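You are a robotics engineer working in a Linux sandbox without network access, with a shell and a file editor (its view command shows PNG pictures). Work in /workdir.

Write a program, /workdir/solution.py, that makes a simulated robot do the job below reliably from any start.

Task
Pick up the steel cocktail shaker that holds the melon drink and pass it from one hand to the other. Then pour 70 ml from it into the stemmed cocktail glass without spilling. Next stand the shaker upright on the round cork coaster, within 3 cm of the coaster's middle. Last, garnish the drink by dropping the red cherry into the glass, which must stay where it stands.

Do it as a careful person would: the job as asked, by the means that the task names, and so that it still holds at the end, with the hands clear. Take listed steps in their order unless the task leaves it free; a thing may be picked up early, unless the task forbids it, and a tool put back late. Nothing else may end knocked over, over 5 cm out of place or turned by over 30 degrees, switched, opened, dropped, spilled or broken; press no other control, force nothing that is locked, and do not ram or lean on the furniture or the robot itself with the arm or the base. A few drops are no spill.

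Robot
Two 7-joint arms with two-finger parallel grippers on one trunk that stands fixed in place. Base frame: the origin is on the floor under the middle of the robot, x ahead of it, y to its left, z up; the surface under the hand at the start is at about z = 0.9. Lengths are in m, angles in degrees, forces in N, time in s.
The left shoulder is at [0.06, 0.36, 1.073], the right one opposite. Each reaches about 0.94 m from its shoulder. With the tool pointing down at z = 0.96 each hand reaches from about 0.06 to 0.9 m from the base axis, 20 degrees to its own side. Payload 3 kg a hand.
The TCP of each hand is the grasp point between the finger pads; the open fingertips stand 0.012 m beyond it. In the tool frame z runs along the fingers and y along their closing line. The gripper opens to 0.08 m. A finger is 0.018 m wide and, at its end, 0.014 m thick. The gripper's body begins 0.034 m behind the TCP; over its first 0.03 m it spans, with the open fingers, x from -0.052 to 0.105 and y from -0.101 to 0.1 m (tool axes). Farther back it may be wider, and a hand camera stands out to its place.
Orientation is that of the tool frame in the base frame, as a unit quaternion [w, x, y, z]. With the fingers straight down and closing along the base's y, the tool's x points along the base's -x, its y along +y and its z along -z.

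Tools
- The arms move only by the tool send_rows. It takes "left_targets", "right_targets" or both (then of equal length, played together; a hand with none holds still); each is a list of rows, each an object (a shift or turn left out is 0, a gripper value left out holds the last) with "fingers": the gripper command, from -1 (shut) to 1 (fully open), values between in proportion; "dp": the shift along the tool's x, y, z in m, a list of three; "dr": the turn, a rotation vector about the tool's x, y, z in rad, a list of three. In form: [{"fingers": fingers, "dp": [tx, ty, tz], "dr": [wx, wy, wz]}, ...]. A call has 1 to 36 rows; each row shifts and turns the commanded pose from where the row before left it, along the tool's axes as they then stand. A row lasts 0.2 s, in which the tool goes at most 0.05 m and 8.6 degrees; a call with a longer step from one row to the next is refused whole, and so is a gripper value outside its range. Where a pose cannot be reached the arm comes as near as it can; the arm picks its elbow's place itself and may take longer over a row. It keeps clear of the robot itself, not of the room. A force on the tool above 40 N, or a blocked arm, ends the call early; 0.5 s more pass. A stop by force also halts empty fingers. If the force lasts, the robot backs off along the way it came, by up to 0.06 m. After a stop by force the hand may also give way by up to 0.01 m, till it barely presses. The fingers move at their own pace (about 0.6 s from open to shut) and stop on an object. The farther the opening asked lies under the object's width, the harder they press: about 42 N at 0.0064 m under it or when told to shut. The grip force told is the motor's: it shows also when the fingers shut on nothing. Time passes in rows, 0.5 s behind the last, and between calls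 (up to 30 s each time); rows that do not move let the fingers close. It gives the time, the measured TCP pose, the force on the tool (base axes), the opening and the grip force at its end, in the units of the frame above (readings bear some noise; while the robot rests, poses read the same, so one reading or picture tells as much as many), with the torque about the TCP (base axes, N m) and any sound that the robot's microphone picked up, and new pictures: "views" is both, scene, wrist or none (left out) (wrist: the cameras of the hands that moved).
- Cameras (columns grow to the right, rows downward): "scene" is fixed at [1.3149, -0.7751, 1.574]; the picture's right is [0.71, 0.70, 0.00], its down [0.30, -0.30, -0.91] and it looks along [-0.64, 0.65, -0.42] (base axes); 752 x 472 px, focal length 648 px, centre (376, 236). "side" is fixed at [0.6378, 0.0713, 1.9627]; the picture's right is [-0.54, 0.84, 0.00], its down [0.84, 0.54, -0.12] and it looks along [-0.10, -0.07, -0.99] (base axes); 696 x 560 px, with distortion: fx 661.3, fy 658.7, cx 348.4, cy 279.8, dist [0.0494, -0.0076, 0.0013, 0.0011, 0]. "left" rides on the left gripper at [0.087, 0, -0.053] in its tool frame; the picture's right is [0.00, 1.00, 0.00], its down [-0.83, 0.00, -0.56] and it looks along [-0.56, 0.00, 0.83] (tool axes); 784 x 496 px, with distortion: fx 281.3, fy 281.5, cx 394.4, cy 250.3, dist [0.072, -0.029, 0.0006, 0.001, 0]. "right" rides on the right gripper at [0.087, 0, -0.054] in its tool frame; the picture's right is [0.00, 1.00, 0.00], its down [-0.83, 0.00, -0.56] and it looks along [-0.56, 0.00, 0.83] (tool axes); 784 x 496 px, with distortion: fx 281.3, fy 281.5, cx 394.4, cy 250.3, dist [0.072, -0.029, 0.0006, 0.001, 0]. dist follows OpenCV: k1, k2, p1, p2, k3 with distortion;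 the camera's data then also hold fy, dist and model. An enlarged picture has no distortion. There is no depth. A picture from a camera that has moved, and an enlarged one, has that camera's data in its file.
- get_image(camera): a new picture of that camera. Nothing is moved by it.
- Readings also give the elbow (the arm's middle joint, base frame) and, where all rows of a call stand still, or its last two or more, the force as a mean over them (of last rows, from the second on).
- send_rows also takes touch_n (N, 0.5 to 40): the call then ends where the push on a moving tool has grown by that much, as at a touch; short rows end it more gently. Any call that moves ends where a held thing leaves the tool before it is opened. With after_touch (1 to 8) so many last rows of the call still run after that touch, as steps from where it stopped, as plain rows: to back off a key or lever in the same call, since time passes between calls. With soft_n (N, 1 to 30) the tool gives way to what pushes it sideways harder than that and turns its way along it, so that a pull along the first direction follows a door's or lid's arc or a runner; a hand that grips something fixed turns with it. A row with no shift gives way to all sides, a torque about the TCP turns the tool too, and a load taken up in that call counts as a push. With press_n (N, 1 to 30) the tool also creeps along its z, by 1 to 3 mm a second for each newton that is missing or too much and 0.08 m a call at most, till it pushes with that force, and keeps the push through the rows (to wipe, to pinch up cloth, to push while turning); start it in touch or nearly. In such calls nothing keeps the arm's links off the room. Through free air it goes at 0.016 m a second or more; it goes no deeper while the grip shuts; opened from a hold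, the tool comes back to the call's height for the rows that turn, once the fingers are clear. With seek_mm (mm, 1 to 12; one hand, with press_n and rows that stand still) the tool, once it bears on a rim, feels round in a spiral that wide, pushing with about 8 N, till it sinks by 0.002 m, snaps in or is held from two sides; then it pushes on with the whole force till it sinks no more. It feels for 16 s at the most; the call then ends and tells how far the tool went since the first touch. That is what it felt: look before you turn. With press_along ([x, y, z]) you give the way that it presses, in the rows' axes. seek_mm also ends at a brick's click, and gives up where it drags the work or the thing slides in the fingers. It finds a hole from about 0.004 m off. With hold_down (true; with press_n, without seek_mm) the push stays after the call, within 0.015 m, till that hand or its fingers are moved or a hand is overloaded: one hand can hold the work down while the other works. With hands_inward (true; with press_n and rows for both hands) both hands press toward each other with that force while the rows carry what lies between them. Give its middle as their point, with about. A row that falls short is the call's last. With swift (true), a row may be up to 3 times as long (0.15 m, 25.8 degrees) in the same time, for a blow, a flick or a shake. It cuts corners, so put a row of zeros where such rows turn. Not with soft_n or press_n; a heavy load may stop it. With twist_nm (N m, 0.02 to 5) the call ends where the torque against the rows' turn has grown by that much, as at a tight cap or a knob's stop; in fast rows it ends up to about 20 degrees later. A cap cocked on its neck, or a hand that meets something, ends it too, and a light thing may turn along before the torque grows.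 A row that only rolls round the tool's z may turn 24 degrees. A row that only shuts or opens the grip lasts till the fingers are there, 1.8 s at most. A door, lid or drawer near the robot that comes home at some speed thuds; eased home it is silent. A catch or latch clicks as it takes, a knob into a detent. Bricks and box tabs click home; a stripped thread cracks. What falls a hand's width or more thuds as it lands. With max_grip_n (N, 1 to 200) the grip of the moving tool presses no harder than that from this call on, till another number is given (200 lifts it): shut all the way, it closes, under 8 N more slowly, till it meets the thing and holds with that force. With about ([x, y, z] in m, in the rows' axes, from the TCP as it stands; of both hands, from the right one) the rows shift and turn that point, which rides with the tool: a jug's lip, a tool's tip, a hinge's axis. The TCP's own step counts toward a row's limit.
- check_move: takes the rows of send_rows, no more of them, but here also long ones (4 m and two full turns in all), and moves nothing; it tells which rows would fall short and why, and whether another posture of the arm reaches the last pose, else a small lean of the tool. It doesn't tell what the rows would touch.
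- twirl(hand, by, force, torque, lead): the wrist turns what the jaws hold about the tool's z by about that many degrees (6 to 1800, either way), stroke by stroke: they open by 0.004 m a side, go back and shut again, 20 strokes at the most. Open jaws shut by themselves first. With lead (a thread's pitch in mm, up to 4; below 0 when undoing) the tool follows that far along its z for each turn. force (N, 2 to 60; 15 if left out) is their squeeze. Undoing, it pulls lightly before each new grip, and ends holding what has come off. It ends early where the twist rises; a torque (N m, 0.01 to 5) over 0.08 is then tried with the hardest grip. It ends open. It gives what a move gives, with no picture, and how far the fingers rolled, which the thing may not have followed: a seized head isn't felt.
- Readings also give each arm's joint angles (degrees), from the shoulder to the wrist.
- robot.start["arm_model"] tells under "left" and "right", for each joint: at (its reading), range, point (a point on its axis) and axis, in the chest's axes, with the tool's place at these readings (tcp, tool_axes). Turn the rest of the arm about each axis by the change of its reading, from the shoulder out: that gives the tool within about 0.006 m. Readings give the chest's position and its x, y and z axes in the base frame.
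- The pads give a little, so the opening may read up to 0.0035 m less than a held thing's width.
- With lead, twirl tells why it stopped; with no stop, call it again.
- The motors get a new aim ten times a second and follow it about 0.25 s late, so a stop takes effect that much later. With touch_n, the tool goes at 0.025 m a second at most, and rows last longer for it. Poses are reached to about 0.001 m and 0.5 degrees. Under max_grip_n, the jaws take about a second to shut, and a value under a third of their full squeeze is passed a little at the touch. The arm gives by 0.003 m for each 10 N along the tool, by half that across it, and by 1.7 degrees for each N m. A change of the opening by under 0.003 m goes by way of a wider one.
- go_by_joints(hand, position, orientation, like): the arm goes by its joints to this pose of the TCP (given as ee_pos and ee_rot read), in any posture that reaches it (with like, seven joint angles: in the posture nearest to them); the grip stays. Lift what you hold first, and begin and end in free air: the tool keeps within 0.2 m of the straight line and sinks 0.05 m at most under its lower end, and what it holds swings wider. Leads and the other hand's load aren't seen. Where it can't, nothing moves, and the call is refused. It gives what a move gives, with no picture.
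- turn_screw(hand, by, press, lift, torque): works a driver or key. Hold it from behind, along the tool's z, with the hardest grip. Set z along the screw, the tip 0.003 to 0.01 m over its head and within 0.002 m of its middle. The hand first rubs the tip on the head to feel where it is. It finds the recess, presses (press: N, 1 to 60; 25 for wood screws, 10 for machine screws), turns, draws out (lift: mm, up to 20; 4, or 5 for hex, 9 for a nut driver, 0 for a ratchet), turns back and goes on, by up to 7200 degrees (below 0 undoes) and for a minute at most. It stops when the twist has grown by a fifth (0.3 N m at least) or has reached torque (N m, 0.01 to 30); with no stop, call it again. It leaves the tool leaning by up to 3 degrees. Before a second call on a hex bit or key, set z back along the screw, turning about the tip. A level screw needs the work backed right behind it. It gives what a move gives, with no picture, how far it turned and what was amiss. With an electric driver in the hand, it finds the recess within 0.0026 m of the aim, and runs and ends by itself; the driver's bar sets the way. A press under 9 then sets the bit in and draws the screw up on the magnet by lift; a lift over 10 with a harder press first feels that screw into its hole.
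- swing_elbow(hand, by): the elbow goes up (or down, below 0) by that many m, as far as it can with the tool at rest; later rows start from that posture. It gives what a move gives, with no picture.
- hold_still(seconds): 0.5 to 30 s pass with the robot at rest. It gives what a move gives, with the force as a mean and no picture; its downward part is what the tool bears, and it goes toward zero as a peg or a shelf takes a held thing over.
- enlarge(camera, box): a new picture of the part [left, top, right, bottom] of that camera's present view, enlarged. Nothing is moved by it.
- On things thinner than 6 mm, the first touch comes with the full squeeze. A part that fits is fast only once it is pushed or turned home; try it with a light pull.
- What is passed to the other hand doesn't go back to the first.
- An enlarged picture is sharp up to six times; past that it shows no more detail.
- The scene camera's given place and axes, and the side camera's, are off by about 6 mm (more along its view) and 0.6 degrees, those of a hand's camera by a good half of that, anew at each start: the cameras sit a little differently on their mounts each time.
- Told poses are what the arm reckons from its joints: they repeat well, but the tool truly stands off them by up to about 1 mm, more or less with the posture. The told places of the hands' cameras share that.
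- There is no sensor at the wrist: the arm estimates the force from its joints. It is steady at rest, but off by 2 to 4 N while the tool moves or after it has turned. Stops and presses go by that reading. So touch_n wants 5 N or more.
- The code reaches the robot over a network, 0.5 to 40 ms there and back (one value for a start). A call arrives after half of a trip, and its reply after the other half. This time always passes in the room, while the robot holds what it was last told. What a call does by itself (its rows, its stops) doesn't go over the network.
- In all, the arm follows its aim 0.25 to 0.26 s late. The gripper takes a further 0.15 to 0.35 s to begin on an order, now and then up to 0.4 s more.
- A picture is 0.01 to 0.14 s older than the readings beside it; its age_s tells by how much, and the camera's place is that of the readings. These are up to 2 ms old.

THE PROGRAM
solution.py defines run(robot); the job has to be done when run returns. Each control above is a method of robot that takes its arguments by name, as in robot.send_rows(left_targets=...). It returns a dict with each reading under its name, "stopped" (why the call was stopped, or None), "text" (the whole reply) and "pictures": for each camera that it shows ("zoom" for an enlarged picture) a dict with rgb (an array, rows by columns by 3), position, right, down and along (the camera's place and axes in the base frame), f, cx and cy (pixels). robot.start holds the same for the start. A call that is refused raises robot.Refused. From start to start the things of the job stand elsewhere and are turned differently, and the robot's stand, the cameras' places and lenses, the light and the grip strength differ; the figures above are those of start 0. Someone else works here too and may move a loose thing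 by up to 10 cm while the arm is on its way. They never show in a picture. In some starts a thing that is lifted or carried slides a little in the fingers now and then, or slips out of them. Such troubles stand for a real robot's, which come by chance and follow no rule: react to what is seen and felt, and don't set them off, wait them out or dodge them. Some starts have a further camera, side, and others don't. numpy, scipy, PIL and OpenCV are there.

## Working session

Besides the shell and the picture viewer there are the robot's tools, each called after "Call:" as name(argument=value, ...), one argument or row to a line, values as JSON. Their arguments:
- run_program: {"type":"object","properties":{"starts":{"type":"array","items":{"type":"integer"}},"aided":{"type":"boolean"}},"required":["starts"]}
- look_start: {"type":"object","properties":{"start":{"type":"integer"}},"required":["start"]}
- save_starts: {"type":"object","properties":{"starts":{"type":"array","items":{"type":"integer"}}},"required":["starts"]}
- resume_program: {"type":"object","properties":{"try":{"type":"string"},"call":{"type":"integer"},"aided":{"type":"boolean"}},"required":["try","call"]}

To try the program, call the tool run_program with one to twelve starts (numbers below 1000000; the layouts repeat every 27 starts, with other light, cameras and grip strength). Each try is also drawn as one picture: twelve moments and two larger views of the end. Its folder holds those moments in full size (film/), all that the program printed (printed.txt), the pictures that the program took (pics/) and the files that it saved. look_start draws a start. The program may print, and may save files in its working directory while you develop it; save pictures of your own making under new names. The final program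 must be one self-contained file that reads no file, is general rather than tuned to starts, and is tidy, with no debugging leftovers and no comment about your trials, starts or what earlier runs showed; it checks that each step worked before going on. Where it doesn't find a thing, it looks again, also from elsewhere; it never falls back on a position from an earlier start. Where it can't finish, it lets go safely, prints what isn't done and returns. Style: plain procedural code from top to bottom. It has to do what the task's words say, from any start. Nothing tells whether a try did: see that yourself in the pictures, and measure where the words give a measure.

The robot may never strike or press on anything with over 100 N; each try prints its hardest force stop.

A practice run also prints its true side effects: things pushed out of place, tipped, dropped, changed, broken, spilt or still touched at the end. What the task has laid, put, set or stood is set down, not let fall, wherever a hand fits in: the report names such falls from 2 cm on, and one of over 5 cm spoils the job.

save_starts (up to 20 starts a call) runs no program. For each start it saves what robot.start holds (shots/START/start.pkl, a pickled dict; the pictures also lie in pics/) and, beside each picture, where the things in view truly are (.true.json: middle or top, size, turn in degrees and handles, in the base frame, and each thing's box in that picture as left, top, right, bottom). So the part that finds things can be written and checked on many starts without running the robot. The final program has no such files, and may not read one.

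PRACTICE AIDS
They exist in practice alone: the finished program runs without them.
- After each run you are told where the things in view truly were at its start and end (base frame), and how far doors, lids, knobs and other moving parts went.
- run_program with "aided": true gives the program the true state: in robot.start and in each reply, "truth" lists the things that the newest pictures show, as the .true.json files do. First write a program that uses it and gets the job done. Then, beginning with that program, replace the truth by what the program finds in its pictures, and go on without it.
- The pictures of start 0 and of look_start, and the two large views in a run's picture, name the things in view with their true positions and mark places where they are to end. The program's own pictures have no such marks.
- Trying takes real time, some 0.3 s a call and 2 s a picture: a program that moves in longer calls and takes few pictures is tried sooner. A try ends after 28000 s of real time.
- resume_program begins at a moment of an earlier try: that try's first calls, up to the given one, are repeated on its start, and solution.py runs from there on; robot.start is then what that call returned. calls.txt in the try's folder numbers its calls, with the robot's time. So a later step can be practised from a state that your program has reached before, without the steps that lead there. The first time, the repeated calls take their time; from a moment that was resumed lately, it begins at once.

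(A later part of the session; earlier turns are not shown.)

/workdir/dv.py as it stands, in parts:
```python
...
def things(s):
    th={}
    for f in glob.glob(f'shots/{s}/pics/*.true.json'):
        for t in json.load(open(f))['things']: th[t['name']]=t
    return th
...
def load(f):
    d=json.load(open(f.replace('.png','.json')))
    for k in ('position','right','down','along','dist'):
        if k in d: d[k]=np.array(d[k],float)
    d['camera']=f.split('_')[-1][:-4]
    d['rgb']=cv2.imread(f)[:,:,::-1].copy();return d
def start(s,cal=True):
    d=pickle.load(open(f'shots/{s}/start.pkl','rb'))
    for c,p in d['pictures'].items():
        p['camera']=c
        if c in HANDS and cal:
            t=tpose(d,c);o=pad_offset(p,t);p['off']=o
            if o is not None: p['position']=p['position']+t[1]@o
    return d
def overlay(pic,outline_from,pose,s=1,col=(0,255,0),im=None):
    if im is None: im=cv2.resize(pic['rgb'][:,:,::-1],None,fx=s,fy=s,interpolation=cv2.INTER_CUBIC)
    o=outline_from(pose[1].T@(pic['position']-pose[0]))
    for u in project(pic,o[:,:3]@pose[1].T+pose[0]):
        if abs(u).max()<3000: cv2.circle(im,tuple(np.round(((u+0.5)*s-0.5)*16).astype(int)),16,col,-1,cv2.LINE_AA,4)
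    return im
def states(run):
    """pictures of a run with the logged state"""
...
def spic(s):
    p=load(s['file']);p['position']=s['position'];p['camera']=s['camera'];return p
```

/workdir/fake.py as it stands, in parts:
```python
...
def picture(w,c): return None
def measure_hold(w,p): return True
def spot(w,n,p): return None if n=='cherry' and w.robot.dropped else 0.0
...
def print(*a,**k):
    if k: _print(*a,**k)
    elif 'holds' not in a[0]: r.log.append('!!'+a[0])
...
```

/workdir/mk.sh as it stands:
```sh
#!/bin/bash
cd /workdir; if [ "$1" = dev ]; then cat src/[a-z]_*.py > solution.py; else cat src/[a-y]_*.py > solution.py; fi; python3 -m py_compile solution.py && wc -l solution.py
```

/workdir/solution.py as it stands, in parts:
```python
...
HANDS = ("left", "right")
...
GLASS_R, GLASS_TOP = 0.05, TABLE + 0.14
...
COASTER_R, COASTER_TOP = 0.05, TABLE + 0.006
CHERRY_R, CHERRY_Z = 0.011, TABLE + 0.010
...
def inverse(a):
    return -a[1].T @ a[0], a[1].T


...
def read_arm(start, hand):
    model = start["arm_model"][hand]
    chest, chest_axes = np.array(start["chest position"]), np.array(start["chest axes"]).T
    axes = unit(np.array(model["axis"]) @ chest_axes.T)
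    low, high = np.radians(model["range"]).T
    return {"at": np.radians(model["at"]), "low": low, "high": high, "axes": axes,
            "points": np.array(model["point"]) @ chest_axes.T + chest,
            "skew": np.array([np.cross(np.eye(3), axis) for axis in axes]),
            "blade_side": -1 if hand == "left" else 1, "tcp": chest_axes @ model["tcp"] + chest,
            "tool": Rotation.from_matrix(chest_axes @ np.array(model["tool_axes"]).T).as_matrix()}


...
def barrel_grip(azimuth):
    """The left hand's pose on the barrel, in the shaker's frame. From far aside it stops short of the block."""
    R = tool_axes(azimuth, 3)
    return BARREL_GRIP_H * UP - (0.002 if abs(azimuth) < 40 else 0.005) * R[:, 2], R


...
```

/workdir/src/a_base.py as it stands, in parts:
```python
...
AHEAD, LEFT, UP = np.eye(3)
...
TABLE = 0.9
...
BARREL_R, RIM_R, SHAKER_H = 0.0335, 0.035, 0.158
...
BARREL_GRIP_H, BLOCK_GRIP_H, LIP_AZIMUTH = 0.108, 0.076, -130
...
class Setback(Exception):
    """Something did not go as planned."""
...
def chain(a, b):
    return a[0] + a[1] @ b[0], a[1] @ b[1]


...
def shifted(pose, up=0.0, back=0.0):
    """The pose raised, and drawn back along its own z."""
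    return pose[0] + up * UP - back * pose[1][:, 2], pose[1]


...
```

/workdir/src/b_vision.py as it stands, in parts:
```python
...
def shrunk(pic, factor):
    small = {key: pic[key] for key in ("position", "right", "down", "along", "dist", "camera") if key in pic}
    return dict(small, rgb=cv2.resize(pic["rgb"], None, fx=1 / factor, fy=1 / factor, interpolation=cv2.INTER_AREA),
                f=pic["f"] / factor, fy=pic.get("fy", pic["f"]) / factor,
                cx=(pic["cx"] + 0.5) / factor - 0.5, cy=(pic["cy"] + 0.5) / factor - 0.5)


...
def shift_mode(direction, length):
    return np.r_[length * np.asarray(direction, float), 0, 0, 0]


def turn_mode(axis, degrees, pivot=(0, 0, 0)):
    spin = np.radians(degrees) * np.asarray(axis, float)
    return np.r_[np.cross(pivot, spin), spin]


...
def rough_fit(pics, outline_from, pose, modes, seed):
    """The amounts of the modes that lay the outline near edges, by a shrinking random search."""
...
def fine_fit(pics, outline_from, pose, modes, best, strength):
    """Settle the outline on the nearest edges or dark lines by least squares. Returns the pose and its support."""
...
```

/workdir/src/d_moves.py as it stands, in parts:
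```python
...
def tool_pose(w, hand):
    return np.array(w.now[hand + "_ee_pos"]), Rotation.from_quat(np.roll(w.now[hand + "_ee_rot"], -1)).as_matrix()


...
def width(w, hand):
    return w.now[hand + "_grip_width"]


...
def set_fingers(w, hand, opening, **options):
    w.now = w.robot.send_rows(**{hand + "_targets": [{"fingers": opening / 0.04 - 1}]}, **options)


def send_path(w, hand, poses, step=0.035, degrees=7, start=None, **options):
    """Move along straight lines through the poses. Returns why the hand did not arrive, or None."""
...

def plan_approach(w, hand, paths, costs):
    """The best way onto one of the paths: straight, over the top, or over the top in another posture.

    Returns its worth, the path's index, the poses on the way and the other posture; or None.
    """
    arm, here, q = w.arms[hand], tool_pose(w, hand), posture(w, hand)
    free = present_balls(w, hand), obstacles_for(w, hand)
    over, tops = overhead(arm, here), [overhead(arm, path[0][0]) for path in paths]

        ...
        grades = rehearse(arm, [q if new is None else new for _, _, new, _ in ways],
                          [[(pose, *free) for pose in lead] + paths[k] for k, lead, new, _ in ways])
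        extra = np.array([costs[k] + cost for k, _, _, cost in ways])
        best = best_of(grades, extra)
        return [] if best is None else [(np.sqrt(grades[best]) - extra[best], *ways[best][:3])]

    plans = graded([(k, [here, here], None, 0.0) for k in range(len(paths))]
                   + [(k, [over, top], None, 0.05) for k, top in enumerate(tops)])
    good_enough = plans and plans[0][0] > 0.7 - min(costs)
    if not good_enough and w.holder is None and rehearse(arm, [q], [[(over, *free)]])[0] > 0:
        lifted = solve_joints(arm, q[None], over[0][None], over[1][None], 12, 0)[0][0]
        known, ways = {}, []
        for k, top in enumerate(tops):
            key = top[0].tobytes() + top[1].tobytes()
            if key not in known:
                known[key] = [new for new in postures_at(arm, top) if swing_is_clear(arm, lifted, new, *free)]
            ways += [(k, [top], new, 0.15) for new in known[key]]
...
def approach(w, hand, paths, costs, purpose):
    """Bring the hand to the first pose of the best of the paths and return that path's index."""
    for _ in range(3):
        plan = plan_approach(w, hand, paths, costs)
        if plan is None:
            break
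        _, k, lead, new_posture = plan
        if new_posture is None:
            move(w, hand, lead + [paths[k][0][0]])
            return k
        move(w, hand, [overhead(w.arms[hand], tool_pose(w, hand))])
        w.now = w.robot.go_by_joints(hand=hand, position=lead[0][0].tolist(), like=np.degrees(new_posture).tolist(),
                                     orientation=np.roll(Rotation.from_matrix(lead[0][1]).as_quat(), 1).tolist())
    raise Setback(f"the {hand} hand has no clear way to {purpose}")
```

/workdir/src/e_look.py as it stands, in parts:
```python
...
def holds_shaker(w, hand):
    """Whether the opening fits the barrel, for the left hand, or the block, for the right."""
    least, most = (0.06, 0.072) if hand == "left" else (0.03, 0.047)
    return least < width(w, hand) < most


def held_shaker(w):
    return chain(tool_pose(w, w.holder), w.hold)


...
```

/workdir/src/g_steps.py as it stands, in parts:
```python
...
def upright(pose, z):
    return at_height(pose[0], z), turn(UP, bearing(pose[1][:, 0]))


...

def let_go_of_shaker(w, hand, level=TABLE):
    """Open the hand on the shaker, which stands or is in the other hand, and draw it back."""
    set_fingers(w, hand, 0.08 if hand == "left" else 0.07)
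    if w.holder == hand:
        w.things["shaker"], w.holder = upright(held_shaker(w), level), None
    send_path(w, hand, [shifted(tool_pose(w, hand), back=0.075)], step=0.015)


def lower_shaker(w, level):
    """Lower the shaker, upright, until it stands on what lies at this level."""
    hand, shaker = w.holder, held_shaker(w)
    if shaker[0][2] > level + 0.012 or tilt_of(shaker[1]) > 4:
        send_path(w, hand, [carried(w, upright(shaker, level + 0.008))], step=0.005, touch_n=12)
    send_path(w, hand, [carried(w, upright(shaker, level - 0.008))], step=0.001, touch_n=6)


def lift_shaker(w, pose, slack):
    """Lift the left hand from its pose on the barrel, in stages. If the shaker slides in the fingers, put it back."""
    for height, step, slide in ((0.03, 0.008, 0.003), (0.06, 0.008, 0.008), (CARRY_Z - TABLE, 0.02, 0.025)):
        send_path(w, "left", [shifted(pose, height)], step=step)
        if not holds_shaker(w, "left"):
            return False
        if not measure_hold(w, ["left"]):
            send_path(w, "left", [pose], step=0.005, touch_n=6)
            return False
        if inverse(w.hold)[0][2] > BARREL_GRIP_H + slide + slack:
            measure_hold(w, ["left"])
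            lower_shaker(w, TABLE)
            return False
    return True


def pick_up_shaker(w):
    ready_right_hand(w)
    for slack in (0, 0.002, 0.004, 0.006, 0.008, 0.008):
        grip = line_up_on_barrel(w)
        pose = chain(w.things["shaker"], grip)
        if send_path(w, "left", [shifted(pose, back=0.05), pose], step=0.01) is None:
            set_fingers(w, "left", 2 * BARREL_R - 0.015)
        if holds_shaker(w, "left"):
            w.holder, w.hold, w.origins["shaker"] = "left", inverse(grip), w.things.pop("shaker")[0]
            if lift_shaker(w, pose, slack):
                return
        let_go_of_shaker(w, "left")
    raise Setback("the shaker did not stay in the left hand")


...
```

```bash
cd /workdir; cp -r src src_bak3; python3 - <<'E'
import re
p='src/d_moves.py'; s=open(p).read()
s=s.replace('def plan_approach(w, hand, paths, costs):','def plan_approach(w, hand, paths, costs, any_will_do=False):')
s=s.replace('good_enough = plans and plans[0][0] > 0.7 - min(costs)','good_enough = plans and (any_will_do or plans[0][0] > 0.7 - min(costs))')
s=s.replace('''    for _ in range(3):
        plan = plan_approach(w, hand, paths, costs)
''','''    for any_will_do in (False, False, True):
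        plan = plan_approach(w, hand, paths, costs, any_will_do)
''')
open(p,'w').write(s)
p='src/g_steps.py'; s=open(p).read()
old=s[s.index('def let_go_of_shaker'):s.index('def lower_shaker')]
new='''def get_clear_of_lid(w):
    """Left fingers up by the rim would catch on the open lid: take them down the barrel or, if empty, back."""
    shaker, here = held_shaker(w) if w.holder else w.things["shaker"], tool_pose(w, "left")
    too_high = here[0][2] - shaker[0][2] - BARREL_GRIP_H
    if too_high > 0.012 and is_empty(w):
        send_path(w, "left", [shifted(here, back=0.05)], step=0.015)
    elif too_high > 0.012:
        set_fingers(w, "left", min(width(w, "left") + 0.008, 0.08))
        send_path(w, "left", [shifted(here, -too_high)], step=0.005, touch_n=8)


def let_go_of_shaker(w, hand, level=TABLE):
    """Open the hand on the shaker, which stands or is in the other hand, and draw it back."""
    if w.holder == hand:
        w.things["shaker"], w.holder = upright(held_shaker(w), level), None
    if hand == "left":
        get_clear_of_lid(w)
    set_fingers(w, hand, 0.08 if hand == "left" else 0.07)
    send_path(w, hand, [shifted(tool_pose(w, hand), back=0.075)], step=0.015)


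'''
s=s.replace(old,new)
s=s.replace('''        if not holds_shaker(w, "left"):
            return False
        if not measure_hold(w, ["left"]):
''','''        if is_empty(w):
            return False
        if not measure_hold(w, ["left"]):
''')
s=s.replace('''        let_go_of_shaker(w, "left")
    raise Setback("the shaker did not stay''','''        let_go_of_shaker(w, "left")
        spot(w, "shaker", [picture(w, "left")])
    raise Setback("the shaker did not stay''')
s=s.replace('''def get_clear_of_lid''','''def is_empty(w):
    """Whether the left fingers have closed farther than the barrel would let them."""
    return width(w, "left") < 2 * BARREL_R - 0.009


def get_clear_of_lid''')
open(p,'w').write(s)
E
./mk.sh dev; cat sm.sh
```

```text
1598 solution.py
for d in runs/$1*; do echo "== $d"; grep -hE "SETBACK|text:|Not done|holds|could not|Traceback|Error|go_b" $d/log.txt | cut -c1-220; grep -h "STOP" $d/log.txt | grep -v "as much as was asked" | cut -c1-260; grep -h "PLAN" $d/log.txt | awk -F': ' '{split($2,a," "); if (a[1]<0.6) print}'; grep -h METER $d/log.txt | awk '{printf "%s/%s ",$4,$6} END {print ""}'; grep -h "SPOT" $d/log.txt | grep -E "shift (0.0[2-9]|0.1|None)" | grep -v "cherry \['scene" | cut -c1-150; done
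```

Call:
run_program(
  starts=[221],
  aided=true,
)

```text
start 221: the program ran to its end; ended at 226 s after 165 calls; force stops 0; side effects: none; picture: runs/030_start221/film.png
truly, at the start (base frame, m): right cocktail shaker middle [0.548, 0.464, 0.979], turned -90.0 degrees; cocktail glass middle [0.7, 0.155, 0.97], turned -103.0 degrees; coaster middle [0.616, -0.132, 0.903], turned 177.0 degrees; cocktail cherry middle [0.563, 0.299, 0.91], turned -73.0 degrees; right cocktail shaker strainer middle [0.563, 0.427, 1.105], turned to 102.0 degrees (shut 0.0, open 104.0); right cocktail shaker lid middle [0.569, 0.508, 1.099], turned to 102.1 degrees (shut 0.0, open 104.0)
truly, at the end (base frame, m): right cocktail shaker middle [0.609, -0.133, 0.985], turned 129.0 degrees; cocktail glass middle [0.7, 0.155, 0.97], turned -103.0 degrees; coaster middle [0.616, -0.132, 0.903], turned 177.0 degrees; right cocktail shaker lid middle [0.621, -0.18, 1.105], turned to 99.8 degrees (shut 0.0, open 104.0); right cocktail shaker strainer middle [0.572, -0.114, 1.111], turned to 103.3 degrees (shut 0.0, open 104.0); lime wedge middle [0.66, -0.227, 0.909], turned -90.0 degrees; third lane button middle [0.87, 0.289, 0.9], slid to -0.0 (shut 0.0, open 0.003); fifth lane button middle [0.909, -0.296, 0.9], slid to -0.0 (shut 0.0, open 0.003)
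truly, parts that move: right cocktail shaker strainer turns from 0 (shut) to 104 (open) degrees: 102 at the start, 102 to 103.3 on the way, 103.3 at the end; right cocktail shaker lid turns from 0 (shut) to 104 (open) degrees: 102.1 at the start, 99.5 to 103.2 on the way, 99.8 at the end; second lane button slides from 0 (shut) to 3 (open) mm: -0 at the start, -0 to -0 on the way, -0 at the end; third lane button slides from 0 (shut) to 3 (open) mm: -0 at the start, -0 to -0 on the way, -0 at the end; fourth lane button slides from 0 (shut) to 3 (open) mm: -0 at the start, -0 to -0 on the way, -0 at the end; fifth lane button slides from 0 (shut) to 3 (open) mm: -0 at the start, -0 to -0 on the way, -0 at the end; lane drive switch turns from 0 (shut) to 90 (open) degrees: 90 at the start, 90 to 90 on the way, 90 at the end
The glass holds 70 ml.
```

```bash
cd /workdir; head -60 runs/030_start221/log.txt | cut -c1-260
```

```text
  SPOT #0 shaker ['scene', 'right', 'left', 'side'] shift 0.0 [0.5487 0.4622 0.9   ] 0.6 ERR [ 0.7 -1.8]
  SPOT #0 glass ['scene', 'right', 'left', 'side'] shift 0.0 [0.7019 0.1576 1.04  ] 0.0 ERR [1.9 2.6]
  SPOT #0 coaster ['scene', 'right', 'left', 'side'] shift 0.0 [ 0.613 -0.133  0.906] 0.0 ERR [-3. -1.]
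  SPOT #0 cherry ['scene', 'right', 'left', 'side'] shift 0.0 [0.565  0.2989 0.91  ] 0.0 ERR [ 2.  -0.1]
   #1 6s send r18 [ 0.5   -0.299  1.28 ] [  4  -9 -24 120  72 114  64] F [2.1, 0.1, -1.3] w 0.0801 0.1  
  PLAN right its waiting place: 1.00 az 100 pitch 4
   #2 14s send l31 [0.444 0.511 1.133] [-24 -32 -21 160  91  68  48] F [-3.4, -0.9, -2.5] w 0.0801 0.1  
  PLAN left the shaker: 1.00 az -29 pitch 3
  SPOT #3 shaker ['left'] shift 0.0026 [0.5468 0.4637 0.9   ] -0.5 ERR [-1.2 -0.3]
  SPOT #3 glass ['left'] shift None [0.7019 0.1576 1.04  ] 0.0 ERR [1.9 2.6]
   #4 16s send l4 [0.469 0.501 1.013] [-20  -9 -24 159 101  76  28] F [-1.4, 0.5, -0.5] w 0.0801 0.2  
  SPOT #5 shaker ['left'] shift 0.0032 [0.5452 0.4659 0.9   ] -2.3 ERR [-2.8  1.9]
   #6 19s send l7 [0.528 0.466 1.007] [-14  -2 -19 153 110  75  27] F [-0.9, 1.4, -1.1] w 0.0801 0.1  
   #7 20s send l1 [0.528 0.467 1.007] [-14  -2 -19 153 110  75  27] F [-0.7, 0.7, -0.9] w 0.0675 21.1  
   #8 21s send l4 [0.528 0.468 1.038] [-14  -8 -19 153 108  72  32] F [-2.0, 0.5, -9.0] w 0.0666 20.7  
  HOLD #9 ['left'] sup 0.72 tcp [-0.0058  0.0041  0.1084] pitch -13.3 mid [0.5415 0.4698 1.0041] tilt 16.3 yaw -84.6 {'centre': [0.54, 0.471, 1.006], 'yaw': -86.0, 'tilt': 17, 'foot_top_z': [0.913, 1.099]}
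   #10 23s send l4 [0.528 0.468 1.069] [-14 -13 -18 153 107  69  35] F [-2.3, 0.3, -8.7] w 0.0666 20.7  
  HOLD #11 ['left'] sup 0.73 tcp [-0.0062  0.0046  0.1088] pitch -13.2 mid [0.5424 0.4703 1.0342] tilt 16.2 yaw -83.1 {'centre': [0.541, 0.471, 1.037], 'yaw': -85.0, 'tilt': 17, 'foot_top_z': [0.943, 1.13]}
   #12 25s send l6 [0.528 0.468 1.182] [-14 -27 -15 150 101  60  52] F [-0.4, 0.0, -7.0] w 0.0666 21.3  
  HOLD #13 ['left'] sup 0.74 tcp [-0.0059  0.0047  0.1085] pitch -13.5 mid [0.5421 0.47   1.1483] tilt 16.4 yaw -83.0 {'centre': [0.541, 0.471, 1.151], 'yaw': -85.0, 'tilt': 17, 'foot_top_z': [1.057, 1.244]}
   #14 28s send l6 [0.5   0.483 1.185] [-14 -26 -23 155 109  76  40] F [-2.6, 0.1, -6.8] w 0.0663 21.4  
  PLAN left the right hand: 1.00 az -114 pitch -14
   #15 32s send l20 [0.503 0.006 1.183] [ 16   9   0 121  96 104  51] F [-2.1, 0.6, -6.0] w 0.0663 20.7  
   #16 34s send r1 [ 0.5  -0.3   1.28] [  4  -8 -24 119  71 114  65] F [2.2, -0.2, -0.2] w 0.066 0.1  
  HOLD #17 ['left'] sup 0.59 tcp [-0.0077  0.0056  0.1124] pitch -16.8 mid [ 0.5041 -0.0158  1.1476] tilt 3.4 yaw -166.2 {'centre': [0.507, -0.013, 1.149], 'yaw': -164.0, 'tilt': 4, 'foot_top_z': [1.066, 1.233]}
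   #18 36s send r7 [ 0.531 -0.122  1.146] [ 14   4 -12 125  82  98  49] F [0.9, -0.8, 0.7] w 0.066 0.1  
  HOLD #20 ['left', 'right'] sup 0.53 tcp [-0.0062  0.0033  0.1119] pitch -17.9 mid [ 0.5061 -0.0134  1.148 ] tilt 4.6 yaw -165.7 {'centre': [0.506, -0.013, 1.149], 'yaw': -164.0, 'tilt': 4, 'foot_top_z': [1.066, 1.233]}
   #21 40s send r9 [ 0.513 -0.043  1.143] [ 19   3  -6 126  89  90  48] F [3.3, -1.1, 0.4] w 0.066 0.1  
   #22 42s send r1 [ 0.513 -0.043  1.143] [ 19   3  -6 126  89  90  48] F [5.1, 0.9, -0.7] w 0.0423 21.3  
   #23 43s send l1 [0.503 0.007 1.183] [ 16   9   0 121  96 104  51] F [-2.4, 1.2, -1.7] w 0.0801 0.1  
   #24 44s send l5 [0.532 0.074 1.165] [ 11  13  -4 118  91 111  50] F [-2.3, -0.3, -2.1] w 0.0801 0.0  
   #25 46s send l8 [0.569 0.283 1.292] [ -5  13 -13 102  89 133  68] F [-1.7, 1.3, -1.0] w 0.0801 0.1  
  HOLD #26 ['right'] sup 0.51 tcp [0.0496 0.0016 0.0911] pitch -14.4 mid [ 0.5055 -0.0149  1.1209] tilt 15.9 yaw -166.5 {'centre': [0.506, -0.013, 1.146], 'yaw': -166.0, 'tilt': 3, 'foot_top_z': [1.065, 1.227]}
  PLAN right the glass: 1.00 az 75 pitch -14
   #27 50s send r11 [0.755 0.017 1.167] [ 21  31  -4  90 122  73  50] F [2.2, 0.5, -5.6] w 0.042 20.0  
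   #28 52s send l11 [0.615 0.283 1.075] [  2   1 -10 139 110  73  37] F [-2.0, -0.1, -1.6] w 0.0801 0.1  
  PLAN left a place to look from: 1.00 az -55 pitch 1
  SPOT #29 glass ['left'] shift 0.0045 [0.6974 0.1579 1.04  ] 0.0 ERR [-2.6  2.9]
  METER 52.5s tilt 0.2 ml 0.0 sup 0.96 {'centre': [0.763, 0.046, 1.176], 'yaw': 165.0, 'tilt': 10, 'foot_top_z': [1.089, 1.263]}
  HOLD #33 ['left', 'right'] sup 0.30 tcp [0.0496 0.0016 0.0911] pitch -14.4 mid [0.7617 0.0501 1.1546] tilt 0.2 yaw -194.8 {'centre': [0.763, 0.046, 1.176], 'yaw': 165.0, 'tilt': 10, 'foot_top_z': [1.089, 1.263]}
  HOLD #34 ['right'] sup 0.43 tcp [0.0478 0.0042 0.0889] pitch -13.1 mid [0.7588 0.0493 1.1576] tilt 1.3 yaw -194.9 {'centre': [0.763, 0.046, 1.176], 'yaw': 165.0, 'tilt': 10, 'foot_top_z': [1.089, 1.263]}
   #35 59s send r18 [0.73  0.053 1.112] [ 36  27 -12  91  92  44  30] F [-0.2, 0.4, -7.5] w 0.042 20.3  
  HOLD #36 ['right'] sup 0.63 tcp [0.0476 0.0016 0.0737] pitch -0.8 mid [0.7355 0.0835 1.1016] tilt 47.4 yaw -199.0 {'centre': [0.739, 0.082, 1.1], 'yaw': -180.0, 'tilt': 49, 'foot_top_z': [1.006, 1.195]}
  HOLD #38 ['left', 'right'] sup 0.61 tcp [0.0479 0.0016 0.0727] pitch -5.3 mid [0.7366 0.0833 1.1004] tilt 49.9 yaw -202.5 {'centre': [0.739, 0.082, 1.1], 'yaw': -179.0, 'tilt': 50, 'foot_top_z': [1.006, 1.194]}
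   #39 64s send r13 [0.735 0.043 1.104] [ 37  27 -12  92  92  41  35] F [0.0, 0.5, -7.5] w 0.042 20.3  
  METER 63.9s tilt 47.3 ml 0.0 sup 0.96 {'centre': [0.746, 0.071, 1.092], 'yaw': 176.0, 'tilt': 46, 'foot_top_z': [0.996, 1.188]}
  HOLD #41 ['right'] sup 0.61 tcp [0.0471 0.0013 0.0728] pitch -4.5 mid [0.7427 0.0716 1.0929] tilt 46.8 yaw -204.6 {'centre': [0.746, 0.071, 1.092], 'yaw': 176.0, 'tilt': 47, 'foot_top_z': [0.996, 1.188]}
   #42 68s send r14 [0.736 0.042 1.098] [ 37  28 -12  92  91  40  34] F [-0.2, 0.0, -7.8] w 0.042 20.2  
  METER 68.0s tilt 49.8 ml 0.0 sup 0.96 {'centre': [0.746, 0.07, 1.085], 'yaw': 177.0, 'tilt': 49, 'foot_top_z': [0.989, 1.18]}
  HOLD #44 ['right'] sup 0.63 tcp [0.0473 0.0013 0.073 ] pitch -4.5 mid [0.7437 0.0707 1.0857] tilt 49.2 yaw -205.6 {'centre': [0.746, 0.07, 1.085], 'yaw': 177.0, 'tilt': 49, 'foot_top_z': [0.989, 1.18]}
   #45 72s send r14 [0.736 0.042 1.099] [ 38  27 -13  92  89  38  34] F [0.4, 0.5, -7.5] w 0.042 20.0  
  METER 72.0s tilt 52.2 ml 0.0 sup 0.97 {'centre': [0.747, 0.069, 1.085], 'yaw': 178.0, 'tilt': 51, 'foot_top_z': [0.991, 1.18]}
  HOLD #47 ['right'] sup 0.63 tcp [0.0471 0.0011 0.0731] pitch -4.7 mid [0.7443 0.0702 1.0861] tilt 51.8 yaw -207.1 {'centre': [0.747, 0.069, 1.085], 'yaw': 178.0, 'tilt': 51, 'foot_top_z': [0.991, 1.18]}
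   #48 76s send r14 [0.736 0.043 1.1  ] [ 38  27 -13  92  88  36  34] F [-0.5, 0.8, -8.0] w 0.042 20.5  
  METER 76.0s tilt 54.8 ml 0.0 sup 0.97 {'centre': [0.747, 0.069, 1.087], 'yaw': 180.0, 'tilt': 54, 'foot_top_z': [0.993, 1.18]}
  HOLD #50 ['right'] sup 0.64 tcp [0.0466 0.0013 0.0729] pitch -4.7 mid [0.7444 0.0696 1.0874] tilt 54.4 yaw -208.7 {'centre': [0.747, 0.069, 1.087], 'yaw': 180.0, 'tilt': 54, 'foot_top_z': [0.993, 1.18]}
   #51 80s send r14 [0.736 0.043 1.102] [ 39  27 -13  92  85  35  34] F [-0.2, 0.4, -8.0] w 0.042 20.1  
  METER 80.1s tilt 57.4 ml 0.0 sup 0.97 {'centre': [0.748, 0.069, 1.087], 'yaw': -178.0, 'tilt': 57, 'foot_top_z': [0.996, 1.179]}
  HOLD #53 ['right'] sup 0.60 tcp [0.0469 0.0012 0.0729] pitch -4.7 mid [0.7448 0.0695 1.0883] tilt 57.0 yaw -210.0 {'centre': [0.748, 0.069, 1.087], 'yaw': -178.0, 'tilt': 57, 'foot_top_z': [0.996, 1.179]}
   #54 84s send r14 [0.735 0.043 1.104] [ 40  27 -13  92  84  33  34] F [-1.2, 0.9, -8.7] w 0.042 20.3  
```

```bash
cd /workdir; cat dv.py; sed -n 177,260p src/b_vision.py; ./mk.sh dev; cat >> solution.py <<'E'

_survey = survey
def survey(w):
    for hand in HANDS:
        w.offsets[hand] = np.zeros(3)
    w.things = {"glass": (np.array([0.7, 0.155, GLASS_TOP]), np.eye(3)), "coaster": (np.array([0.616, -0.132, COASTER_TOP]), np.eye(3)), "cherry": (np.array([0.563, 0.299, CHERRY_Z]), np.eye(3))}
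    w.cameras = ["scene", "right", "left", "side"]
    w.holder, w.hold = "left", inverse(barrel_grip(-30))
    w.origins["shaker"] = np.array([0.53, 0.464, TABLE])
    measure_hold(w, ["left"]); measure_hold(w, ["left"]); measure_hold(w, ["left"])
    let_go_of_shaker(w, "left")
    spot(w, "shaker", [picture(w, "left")])
_ra = read_arm
ARMS = pickle.loads(bytes.fromhex("@@"))
def read_arm(start, hand): return _ra(ARMS, hand)
_run2 = run
def run(robot):
    robot.start.setdefault("pictures", {})
    _run2(robot)
E
python3 - <<'E'
import pickle,json
s=pickle.load(open('shots/5/start.pkl','rb'))
d={k:s[k] for k in ("arm_model","chest position","chest axes")}
d=json.loads(json.dumps(d,default=lambda a:a.tolist()))
t=open('solution.py').read().replace('@@',pickle.dumps(d).hex()); open('solution.py','w').write(t)
E
```

```text
import json,pickle,glob,time,sys,os
for f in sorted(glob.glob('/workdir/src/[a-y]_*.py')): exec(compile(open(f).read(),f,'exec'))
np.set_printoptions(precision=4,suppress=True,linewidth=170)
def things(s):
    th={}
    for f in glob.glob(f'shots/{s}/pics/*.true.json'):
        for t in json.load(open(f))['things']: th[t['name']]=t
    return th
def truth(s):
    th=things(s)
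    o=[np.array(th[k]['centre']) for k in ('right cocktail shaker','cocktail glass','coaster','cocktail cherry')]
    o[0]=o[0]-[0.016,0,0.079];return o
def tpose(r,h):
    q=r[h+'_ee_rot'];return np.array(r[h+'_ee_pos'],float),Rotation.from_quat([*q[1:],q[0]]).as_matrix()
def load(f):
    d=json.load(open(f.replace('.png','.json')))
    for k in ('position','right','down','along','dist'):
        if k in d: d[k]=np.array(d[k],float)
    d['camera']=f.split('_')[-1][:-4]
    d['rgb']=cv2.imread(f)[:,:,::-1].copy();return d
def start(s,cal=True):
    d=pickle.load(open(f'shots/{s}/start.pkl','rb'))
    for c,p in d['pictures'].items():
        p['camera']=c
        if c in HANDS and cal:
            t=tpose(d,c);o=pad_offset(p,t);p['off']=o
            if o is not None: p['position']=p['position']+t[1]@o
    return d
def overlay(pic,outline_from,pose,s=1,col=(0,255,0),im=None):
    if im is None: im=cv2.resize(pic['rgb'][:,:,::-1],None,fx=s,fy=s,interpolation=cv2.INTER_CUBIC)
    o=outline_from(pose[1].T@(pic['position']-pose[0]))
    for u in project(pic,o[:,:3]@pose[1].T+pose[0]):
        if abs(u).max()<3000: cv2.circle(im,tuple(np.round(((u+0.5)*s-0.5)*16).astype(int)),16,col,-1,cv2.LINE_AA,4)
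    return im
def states(run):
    """pictures of a run with the logged state"""
    S=[]
    with open(f'runs/{run}/state.pkl','rb') as f:
        while True:
            try: S.append(pickle.load(f))
            except EOFError: break
    files=sorted(glob.glob(f'runs/{run}/pics/*.png'));out=[];used=set()
    for s in S:
        if not isinstance(s,dict): continue
        name='zoom' if s['zoom'] else s['camera']
        fs=[f for f in files if f.endswith('_'+name+'.png') and f not in used]
        if not fs: continue
        used.add(fs[0]);s['file']=fs[0];out.append(s)
    return out
def spic(s):
    p=load(s['file']);p['position']=s['position'];p['camera']=s['camera'];return p


def turn_mode(axis, degrees, pivot=(0, 0, 0)):
    spin = np.radians(degrees) * np.asarray(axis, float)
    return np.r_[np.cross(pivot, spin), spin]


def outlines_at(pics, outline_from, pose, modes, amounts):
    positions, rotations = varied(pose, modes, amounts[None])
    return [outline_from(rotations[0].T @ (pic["position"] - positions[0])) for pic in pics]


def rough_fit(pics, outline_from, pose, modes, seed):
    """The amounts of the modes that lay the outline near edges, by a shrinking random search."""
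    rng = np.random.default_rng(seed)
    best, spread = np.zeros(len(modes)), np.eye(len(modes))
    for blur, count in ((6, 3000), (4, 1000), (4, 600), (2.5, 500), (2.5, 400), (1.5, 400)):
        tested = np.vstack([best, rng.multivariate_normal(best, spread, count)])
        score = -0.002 * (tested ** 2).sum(axis=1)
        for pic, outline in zip(pics, outlines_at(pics, outline_from, pose, modes, best)):
            score += edge_support(pic, *draw_outline(pic, outline[::2], *varied(pose, modes, tested)), blur) / len(pics)
        elite = tested[np.argsort(-score)[:count // 40]]
        best, spread = elite[0], np.cov(elite.T) + 0.03 * spread
    return best


def edge_strength(grey, pixels, normals):
    return abs(sample(grey, pixels + normals) - sample(grey, pixels - normals))


def line_strength(grey, pixels, normals):
    beside = (sample(grey, pixels + 2.5 * normals) + sample(grey, pixels - 2.5 * normals)) / 2
    return np.maximum(beside - sample(grey, pixels), 0)


def fine_fit(pics, outline_from, pose, modes, best, strength):
    """Settle the outline on the nearest edges or dark lines by least squares. Returns the pose and its support."""
    n = len(modes)
    for reach in (6, 5, 4, 3, 3, 3):
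        offsets = np.arange(-reach, reach + 0.01, 0.25)
        nudged = varied(pose, modes, best + np.vstack([np.zeros(n), 1e-3 * np.eye(n)]))
        rows, misses, strengths = [], [], []
        for pic, outline in zip(pics, outlines_at(pics, outline_from, pose, modes, best)):
            pixels, tangents = draw_outline(pic, outline, *nudged)
            seen = in_picture(pic, pixels[0], reach + 2)
            if seen.mean() < 0.15:
                return pose, 0.0
            pixels, normals = pixels[:, seen], tangents[0, seen] @ [[0, 1], [-1, 0]]
            line = pixels[0][:, None] + offsets[:, None] * normals[:, None]
            slope = strength(log_grey(pic), line, normals[:, None])
            peak = np.argmax(slope * np.exp(-0.5 * (offsets / reach) ** 2), axis=1)
            strengths.append(slope[np.arange(len(peak)), peak] * (abs(offsets[peak]) < reach))
            misses.append(offsets[peak])
            rows.append(((pixels[1:] - pixels[0]) * normals).sum(axis=2).T / 1e-3)
        rows, misses, strengths = np.vstack(rows), np.concatenate(misses), np.concatenate(strengths)
        step = np.zeros(n)
        for _ in range(4):
            weights = 0.1 * strengths / (strengths + 0.05) / (1 + ((misses - rows @ step) / (reach / 2)) ** 2)
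            step = np.linalg.solve(rows.T @ (weights[:, None] * rows) + np.eye(n), rows.T @ (weights * misses) - best)
        best = best + step
    positions, rotations = varied(pose, modes, best[None])
    support = []
    for pic, outline in zip(pics, outlines_at(pics, outline_from, pose, modes, best)):
        pixels, tangents = draw_outline(pic, outline, positions, rotations)
        seen = in_picture(pic, pixels[0])
        support.append(edge_support(pic, pixels[:, seen], tangents[:, seen], 1.5)[0] if seen.any() else 0.0)
    return (positions[0], rotations[0]), float(np.mean(support))


def fit_outline(pics, outline_from, pose, modes, searches=1, strength=edge_strength, trust=0.0):
    """Fit a thing's pose to the pictures. Returns it and its support: the share of the outline that lies on edges.

    The modes tell how far it is likely to be from the given pose; a fit found farther off must be better by trust.
    """
    modes = np.array(modes)
    starts = [np.zeros(len(modes))] + [rough_fit(pics, outline_from, pose, modes, seed) for seed in range(searches)]
    fits = [fine_fit(pics, outline_from, pose, modes, start, strength) for start in starts]
    return fits[int(np.argmax([support + trust * (k == 0) for k, (_, support) in enumerate(fits)]))]


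# ---------------------------------------------------------------- searching the bar top

def table_grid(z, step=0.005):
    xs, ys = (np.arange(low, high, step) for low, high in WORK_AREA)
1598 solution.py
```

Call:
resume_program(
  try="026_start221",
  call=13,
  aided=true,
)

```text
start 221: the program ran to its end; ended at 241 s after 158 calls; force stops 0; side effects: none; picture: runs/031_start221/film.png
truly, at the start (base frame, m): right cocktail shaker middle [0.548, 0.464, 0.979], turned -90.0 degrees; cocktail glass middle [0.7, 0.155, 0.97], turned -103.0 degrees; coaster middle [0.616, -0.132, 0.903], turned 177.0 degrees; cocktail cherry middle [0.563, 0.299, 0.91], turned -73.0 degrees; right cocktail shaker strainer middle [0.563, 0.427, 1.105], turned to 102.0 degrees (shut 0.0, open 104.0); right cocktail shaker lid middle [0.569, 0.508, 1.099], turned to 102.1 degrees (shut 0.0, open 104.0)
truly, at the end (base frame, m): right cocktail shaker middle [0.607, -0.135, 0.985], turned 130.0 degrees; cocktail glass middle [0.7, 0.155, 0.97], turned -103.0 degrees; coaster middle [0.616, -0.132, 0.903], turned 177.0 degrees; right cocktail shaker lid middle [0.619, -0.179, 1.106], turned to 96.4 degrees (shut 0.0, open 104.0); right cocktail shaker strainer middle [0.57, -0.116, 1.111], turned to 104.0 degrees (shut 0.0, open 104.0); lime wedge middle [0.66, -0.227, 0.909], turned -90.0 degrees; third lane button middle [0.87, 0.289, 0.9], slid to -0.0 (shut 0.0, open 0.003)
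truly, parts that move: right cocktail shaker strainer turns from 0 (shut) to 104 (open) degrees: 102 at the start, 102 to 104 on the way, 104 at the end; right cocktail shaker lid turns from 0 (shut) to 104 (open) degrees: 102.1 at the start, 96.2 to 102.1 on the way, 96.4 at the end; second lane button slides from 0 (shut) to 3 (open) mm: -0 at the start, -0 to -0 on the way, -0 at the end; third lane button slides from 0 (shut) to 3 (open) mm: -0 at the start, -0 to -0 on the way, -0 at the end; fourth lane button slides from 0 (shut) to 3 (open) mm: -0 at the start, -0 to -0 on the way, -0 at the end; fifth lane button slides from 0 (shut) to 3 (open) mm: -0 at the start, -0 to -0 on the way, -0 at the end
The glass holds 69 ml.
```

```bash
cd /workdir; head -48 runs/031_start221/log.txt | cut -c1-250
```

```text
  HOLD #1 ['left'] sup 0.63 tcp [-0.0031  0.0054  0.1535] pitch 0.9 mid [0.5419 0.4688 0.9808] tilt 0.5 yaw -80.2 {'centre': [0.543, 0.471, 0.98], 'yaw': -75.0, 'tilt': 1, 'foot_top_z': [0.9, 1.06]}
  HOLD #2 ['left'] sup 0.68 tcp [-0.0025  0.0062  0.1537] pitch 0.5 mid [0.5412 0.4695 0.9805] tilt 0.9 yaw -76.1 {'centre': [0.543, 0.471, 0.98], 'yaw': -75.0, 'tilt': 1, 'foot_top_z': [0.9, 1.06]}
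  HOLD #3 ['left'] sup 0.69 tcp [-0.0024  0.0065  0.1536] pitch 0.6 mid [0.5414 0.4694 0.9806] tilt 0.7 yaw -75.5 {'centre': [0.543, 0.471, 0.98], 'yaw': -75.0, 'tilt': 1, 'foot_top_z': [0.9, 1.06]}
   #4 32s send l1 [0.522 0.47  1.055] [-14 -10 -20 154 108  72  32] F [-1.2, 1.1, -1.5] w 0.0756 0.2  
   #5 35s send l10 [0.523 0.47  1.008] [-14  -2 -20 154 111  77  25] F [0.8, 0.3, -1.3] w 0.0756 0.2  
   #6 36s send l1 [0.523 0.47  1.008] [-14  -2 -20 154 111  77  25] F [-0.6, -0.6, -2.0] w 0.0795 0.0  
   #7 38s send l6 [0.459 0.509 1.01 ] [-21  -6 -27 158  98  81  26] F [0.9, -0.9, 0.9] w 0.0795 0.1  
  SPOT #8 shaker ['left'] shift 0.0018 [0.542  0.4711 0.9   ] 13.4 ERR [-1.  -2.9]
   #9 40s send r3 [ 0.5  -0.3   1.28] [  4  -8 -24 119  71 114  64] F [2.2, -0.6, 0.1] w 0.0801 0.0  
  PLAN right its waiting place: 1.00 az 100 pitch 4
   #10 42s send l6 [0.433 0.51  1.133] [-25 -38 -20 164  94  61  49] F [-2.0, 0.6, 0.0] w 0.0795 0.0  
  PLAN left the shaker: 0.62 az -25 pitch 3
  SPOT #11 shaker ['left'] shift 0.0008 [0.5413 0.4712 0.9   ] 13.5 ERR [-1.7 -2.8]
  SPOT #11 glass ['left'] shift None [0.7   0.155 1.04 ] 0.0 ERR [0. 0.]
   #12 45s send l4 [0.461 0.498 1.012] [-19 -12 -24 163 107  73  25] F [-0.5, 0.4, -1.0] w 0.0795 0.0  
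  SPOT #13 shaker ['left'] shift 0.0007 [0.542  0.4712 0.9   ] 13.3 ERR [-1.  -2.8]
   #14 48s send l7 [0.525 0.468 1.008] [-12  -6 -19 156 119  70  24] F [-0.5, -0.1, 1.2] w 0.0795 0.1  
   #15 49s send l1 [0.525 0.468 1.008] [-12  -6 -19 156 119  70  24] F [-1.5, 1.7, -0.6] w 0.0663 21.1  
   #16 50s send l4 [0.525 0.468 1.038] [-12 -12 -18 157 118  65  28] F [-1.4, -0.5, -4.7] w 0.0663 21.0  
  HOLD #17 ['left'] sup 0.67 tcp [0.0001 0.0021 0.1073] pitch 3.5 mid [0.5406 0.4695 1.0092] tilt 0.1 yaw -76.4 {'centre': [0.541, 0.472, 1.008], 'yaw': -75.0, 'tilt': 1, 'foot_top_z': [0.928, 1.089]}
   #18 52s send l4 [0.525 0.468 1.069] [-12 -16 -17 156 116  62  32] F [-2.1, -0.2, -7.7] w 0.0663 21.1  
  HOLD #19 ['left'] sup 0.74 tcp [0.0019 0.0016 0.107 ] pitch 2.1 mid [0.5383 0.4705 1.0407] tilt 0.8 yaw -75.7 {'centre': [0.541, 0.472, 1.04], 'yaw': -75.0, 'tilt': 0, 'foot_top_z': [0.96, 1.119]}
   #20 55s send l6 [0.524 0.469 1.183] [-12 -30 -13 152 108  50  50] F [-0.4, 0.4, -6.7] w 0.0663 20.8  
  HOLD #21 ['left'] sup 0.74 tcp [0.0023 0.002  0.1072] pitch 1.9 mid [0.5376 0.4704 1.1545] tilt 1.2 yaw -75.9 {'centre': [0.54, 0.473, 1.154], 'yaw': -75.0, 'tilt': 1, 'foot_top_z': [1.074, 1.233]}
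   #22 56s send l1 [0.522 0.469 1.182] [-12 -30 -14 153 109  52  48] F [0.5, -0.3, -5.3] w 0.0663 21.3  
  PLAN left the right hand: 1.00 az -114 pitch 2
   #23 61s send l19 [ 0.5   -0.002  1.182] [ 14   6   4 118  85  94  56] F [0.1, 0.2, -5.2] w 0.0663 20.1  
   #24 62s send r1 [ 0.5   -0.3    1.281] [  4  -9 -24 119  71 114  64] F [3.1, 0.0, -0.6] w 0.066 0.0  
  HOLD #25 ['left'] sup 0.61 tcp [0.0001 0.003  0.1067] pitch 3.0 mid [ 0.5013 -0.0184  1.1544] tilt 1.0 yaw -164.8 {'centre': [0.504, -0.018, 1.153], 'yaw': -165.0, 'tilt': 1, 'foot_top_z': [1.073, 1.233]}
   #26 64s send r7 [ 0.531 -0.124  1.159] [ 14   2 -12 123  78  97  54] F [3.3, -1.1, 0.3] w 0.066 0.1  
  HOLD #28 ['left', 'right'] sup 0.59 tcp [0.0007 0.0021 0.1057] pitch 1.3 mid [ 0.5023 -0.0171  1.155 ] tilt 0.6 yaw -164.5 {'centre': [0.504, -0.019, 1.153], 'yaw': -165.0, 'tilt': 1, 'foot_top_z': [1.073, 1.233]}
   #29 68s send r9 [ 0.51  -0.046  1.151] [ 19   2  -6 126  85  90  52] F [3.1, -0.9, 0.8] w 0.066 0.0  
   #30 69s send r1 [ 0.511 -0.046  1.152] [ 19   2  -6 126  85  89  52] F [4.2, 1.5, -0.2] w 0.042 20.8  
   #31 70s send l1 [ 0.501 -0.002  1.182] [ 14   6   4 118  85  94  56] F [-0.3, 2.9, 1.5] w 0.0801 0.0  
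   #32 72s send l5 [0.531 0.067 1.185] [  9   8   0 114  80 102  57] F [-0.7, 1.0, 0.1] w 0.0801 0.2  
   #33 74s send l8 [0.57  0.278 1.338] [ -6  12 -10  90  80 129  74] F [0.2, 0.4, 0.6] w 0.0801 0.0  
  HOLD #34 ['right'] sup 0.59 tcp [ 0.0448 -0.      0.0745] pitch 6.3 mid [ 0.5023 -0.0187  1.1564] tilt 1.8 yaw -164.6 {'centre': [0.503, -0.019, 1.151], 'yaw': -165.0, 'tilt': 1, 'foot_top_z': [1.071, 1.231]}
  PLAN right the glass: 1.00 az 75 pitch 6
   #35 78s send r11 [0.753 0.02  1.15 ] [ 24  28  -6  88 102  58  63] F [2.2, 1.4, -1.8] w 0.042 20.9  
   #36 81s send l11 [0.614 0.28  1.075] [ -1   0  -7 140 111  73  37] F [-0.4, 2.6, 0.1] w 0.0801 0.0  
  PLAN left a place to look from: 1.00 az -55 pitch 1
  SPOT #37 glass ['left'] shift 0.0038 [0.6962 0.1554 1.04  ] 0.0 ERR [-3.8  0.4]
  METER 81.2s tilt 0.4 ml 0.0 sup 0.96 {'centre': [0.761, 0.048, 1.148], 'yaw': 165.0, 'tilt': 3, 'foot_top_z': [1.067, 1.23]}
  HOLD #41 ['left', 'right'] sup 0.50 tcp [0.0431 0.0001 0.0743] pitch 4.5 mid [0.7603 0.0465 1.1536] tilt 2.1 yaw -194.5 {'centre': [0.761, 0.048, 1.148], 'yaw': 165.0, 'tilt': 3, 'foot_top_z': [1.067, 1.23]}
   #42 88s send r18 [0.734 0.045 1.098] [39 26 -9 92 74 25 46] F [-1.2, 1.4, -7.4] w 0.042 21.2  
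  HOLD #43 ['right'] sup 0.68 tcp [ 0.0431 -0.0003  0.0741] pitch 4.8 mid [0.7436 0.0681 1.087 ] tilt 54.7 yaw -209.2 {'centre': [0.747, 0.065, 1.082], 'yaw': -180.0, 'tilt': 55, 'foot_top_z': [0.989, 1.175]}
   #44 92s send r13 [0.734 0.044 1.098] [39 26 -9 93 74 24 46] F [-0.4, 0.5, -8.4] w 0.042 21.1  
  METER 92.0s tilt 54.9 ml 0.0 sup 0.96 {'centre': [0.747, 0.065, 1.082], 'yaw': 180.0, 'tilt': 55, 'foot_top_z': [0.989, 1.175]}
```

```bash
cd /workdir; cat > holdstat.py <<'E'
import re,glob,sys,numpy as np
rows=[]
for f in sorted(glob.glob('runs/*/log.txt')):
    if int(f[5:8])<int(sys.argv[1]): continue
    for l in open(f):
        m=re.match(r"\s+HOLD #(\d+) (\[.*?\]) sup ([\d.-]+) tcp \[(.*?)\] pitch (\S+) mid \[(.*?)\] tilt (\S+) yaw (\S+) \{'centre': \[(.*?)\].*'tilt': (\d+)",l)
        if m:
            mid=np.array(m[6].split(),float);c=np.array(m[9].split(','),float)
            rows.append((f[5:-8],int(m[1]),m[2],float(m[3]),np.linalg.norm(mid-c)*1000,float(m[7])-float(m[10]),float(m[7]),m[4],m[5]))
print(len(rows))
for cam in sorted({r[2] for r in rows}):
    e=np.array([r[4] for r in rows if r[2]==cam]);s=np.array([r[3] for r in rows if r[2]==cam]);print(cam,len(e),np.percentile(e,[50,90,99,100]).round(1),'sup',np.percentile(s,[0,1,10,50]).round(2))
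for r in rows:
    if r[4]>9.5 or abs(r[5])>5 or r[3]<0.42: print(r[0],r[1],r[2],r[3],'err %.0f dtilt %.1f tilt %.0f'%r[4:7],r[7],r[8])
E
python3 holdstat.py 10
```

```text
793
['left', 'right'] 106 [ 1.5  2.9  6.2 21.8] sup [0.3  0.39 0.5  0.56]
['left'] 118 [1.5 2.4 3.5 4.3] sup [0.59 0.6  0.65 0.74]
['right'] 569 [ 1.4  2.6  6.6 25.2] sup [0.43 0.47 0.56 0.65]
023_start164 125 ['left', 'right'] 0.39 err 2 dtilt 0.1 tilt 0  0.0454 -0.0004  0.0752 4.6
030_start221 26 ['right'] 0.51 err 25 dtilt 12.9 tilt 16 0.0496 0.0016 0.0911 -14.4
030_start221 33 ['left', 'right'] 0.3 err 22 dtilt -9.8 tilt 0 0.0496 0.0016 0.0911 -14.4
030_start221 34 ['right'] 0.43 err 19 dtilt -8.7 tilt 1 0.0478 0.0042 0.0889 -13.1
```

```bash
cd /workdir; cat > t_h26.py <<'E'
from dv import *
S=states('030_start221')
s=[s for s in S if s['n']==26][0]; pic=spic(s); half=shrunk(pic,2)
tool=s['tools']['right']; hold=s['hold']; pose=chain(tool,hold)
tcp,R=inverse(hold)
modes=np.array([shift_mode(R[:, 0], 0.012), shift_mode(R[:, 1], 0.0015), shift_mode(R[:, 2], 0.004), turn_mode(R[:, 1], 8, tcp), turn_mode(UP, 0.5)])
starts=[np.zeros(5)]+[rough_fit([half],shaker_outline,pose,modes,k) for k in range(10)]+[np.array([0,0,0,a,0.]) for a in (-1.5,-1,-.5,.5,1,1.5)]
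fits=[]
for st in starts:
    p,sup=fine_fit([half],shaker_outline,pose,modes,st,edge_strength); g=chain(inverse(p),tool); fits.append(p)
    print(st.round(2),'sup %.2f'%sup,g[0],'pitch %.1f'%-np.degrees(np.arcsin(g[1][2,2])))
good=[s for s in S if s['n']==41][0]['hold']
im=overlay(pic,shaker_outline,chain(tool,good)); im=overlay(pic,shaker_outline,chain(tool,[s for s in S if s['n']==29][0]['hold']),col=(0,0,255),im=im)
print(fine_fit([half],shaker_outline,chain(tool,good),modes,np.zeros(5),edge_strength)[1])
cv2.imwrite('tmp/m.png',im)
E
python3 t_h26.py
```

```text
[0. 0. 0. 0. 0.] sup 0.40 [ 0.0445 -0.001   0.075 ] pitch 2.6
[-0.77 -1.02 -0.74 -2.21  0.1 ] sup 0.51 [0.0481 0.0026 0.0883] pitch -11.9
[-0.75 -1.13 -0.69 -2.17  0.4 ] sup 0.49 [0.0508 0.002  0.088 ] pitch -12.2
[-0.76 -0.51 -0.22 -2.12  0.67] sup 0.48 [0.051  0.0017 0.0881] pitch -12.2
[-0.92 -1.33 -0.76 -2.45  0.38] sup 0.51 [0.0496 0.0016 0.0911] pitch -14.4
[-0.77 -1.04 -0.77 -2.23 -0.02] sup 0.50 [0.0451 0.0033 0.0884] pitch -11.8
[-0.79 -1.13 -0.55 -2.19  0.2 ] sup 0.48 [0.0511 0.0018 0.0881] pitch -12.1
[-0.84 -1.01 -0.76 -2.32  0.62] sup 0.52 [0.0495 0.0013 0.0911] pitch -14.5
[-0.84 -1.28 -0.8  -2.33  0.44] sup 0.51 [0.047  0.0026 0.0912] pitch -14.4
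[-0.74 -1.12 -0.83 -2.18  0.02] sup 0.50 [0.045  0.0032 0.0883] pitch -11.9
[-0.75 -1.22 -0.56 -2.17  0.75] sup 0.48 [0.0511 0.0018 0.0881] pitch -12.2
[ 0.   0.   0.  -1.5  0. ] sup 0.12 [0.0438 0.0002 0.0767] pitch -7.9
[ 0.  0.  0. -1.  0.] sup 0.60 [0.0474 0.001  0.0749] pitch -0.4
[ 0.   0.   0.  -0.5  0. ] sup 0.62 [0.0478 0.001  0.075 ] pitch 0.1
[0.  0.  0.  0.5 0. ] sup 0.28 [0.0465 0.0003 0.0753] pitch 9.5
[0. 0. 0. 1. 0.] sup 0.19 [ 0.0465 -0.0001  0.0769] pitch 12.2
[0.  0.  0.  1.5 0. ] sup 0.07 [ 0.0487 -0.0004  0.078 ] pitch 17.5
0.45771481640374434
```

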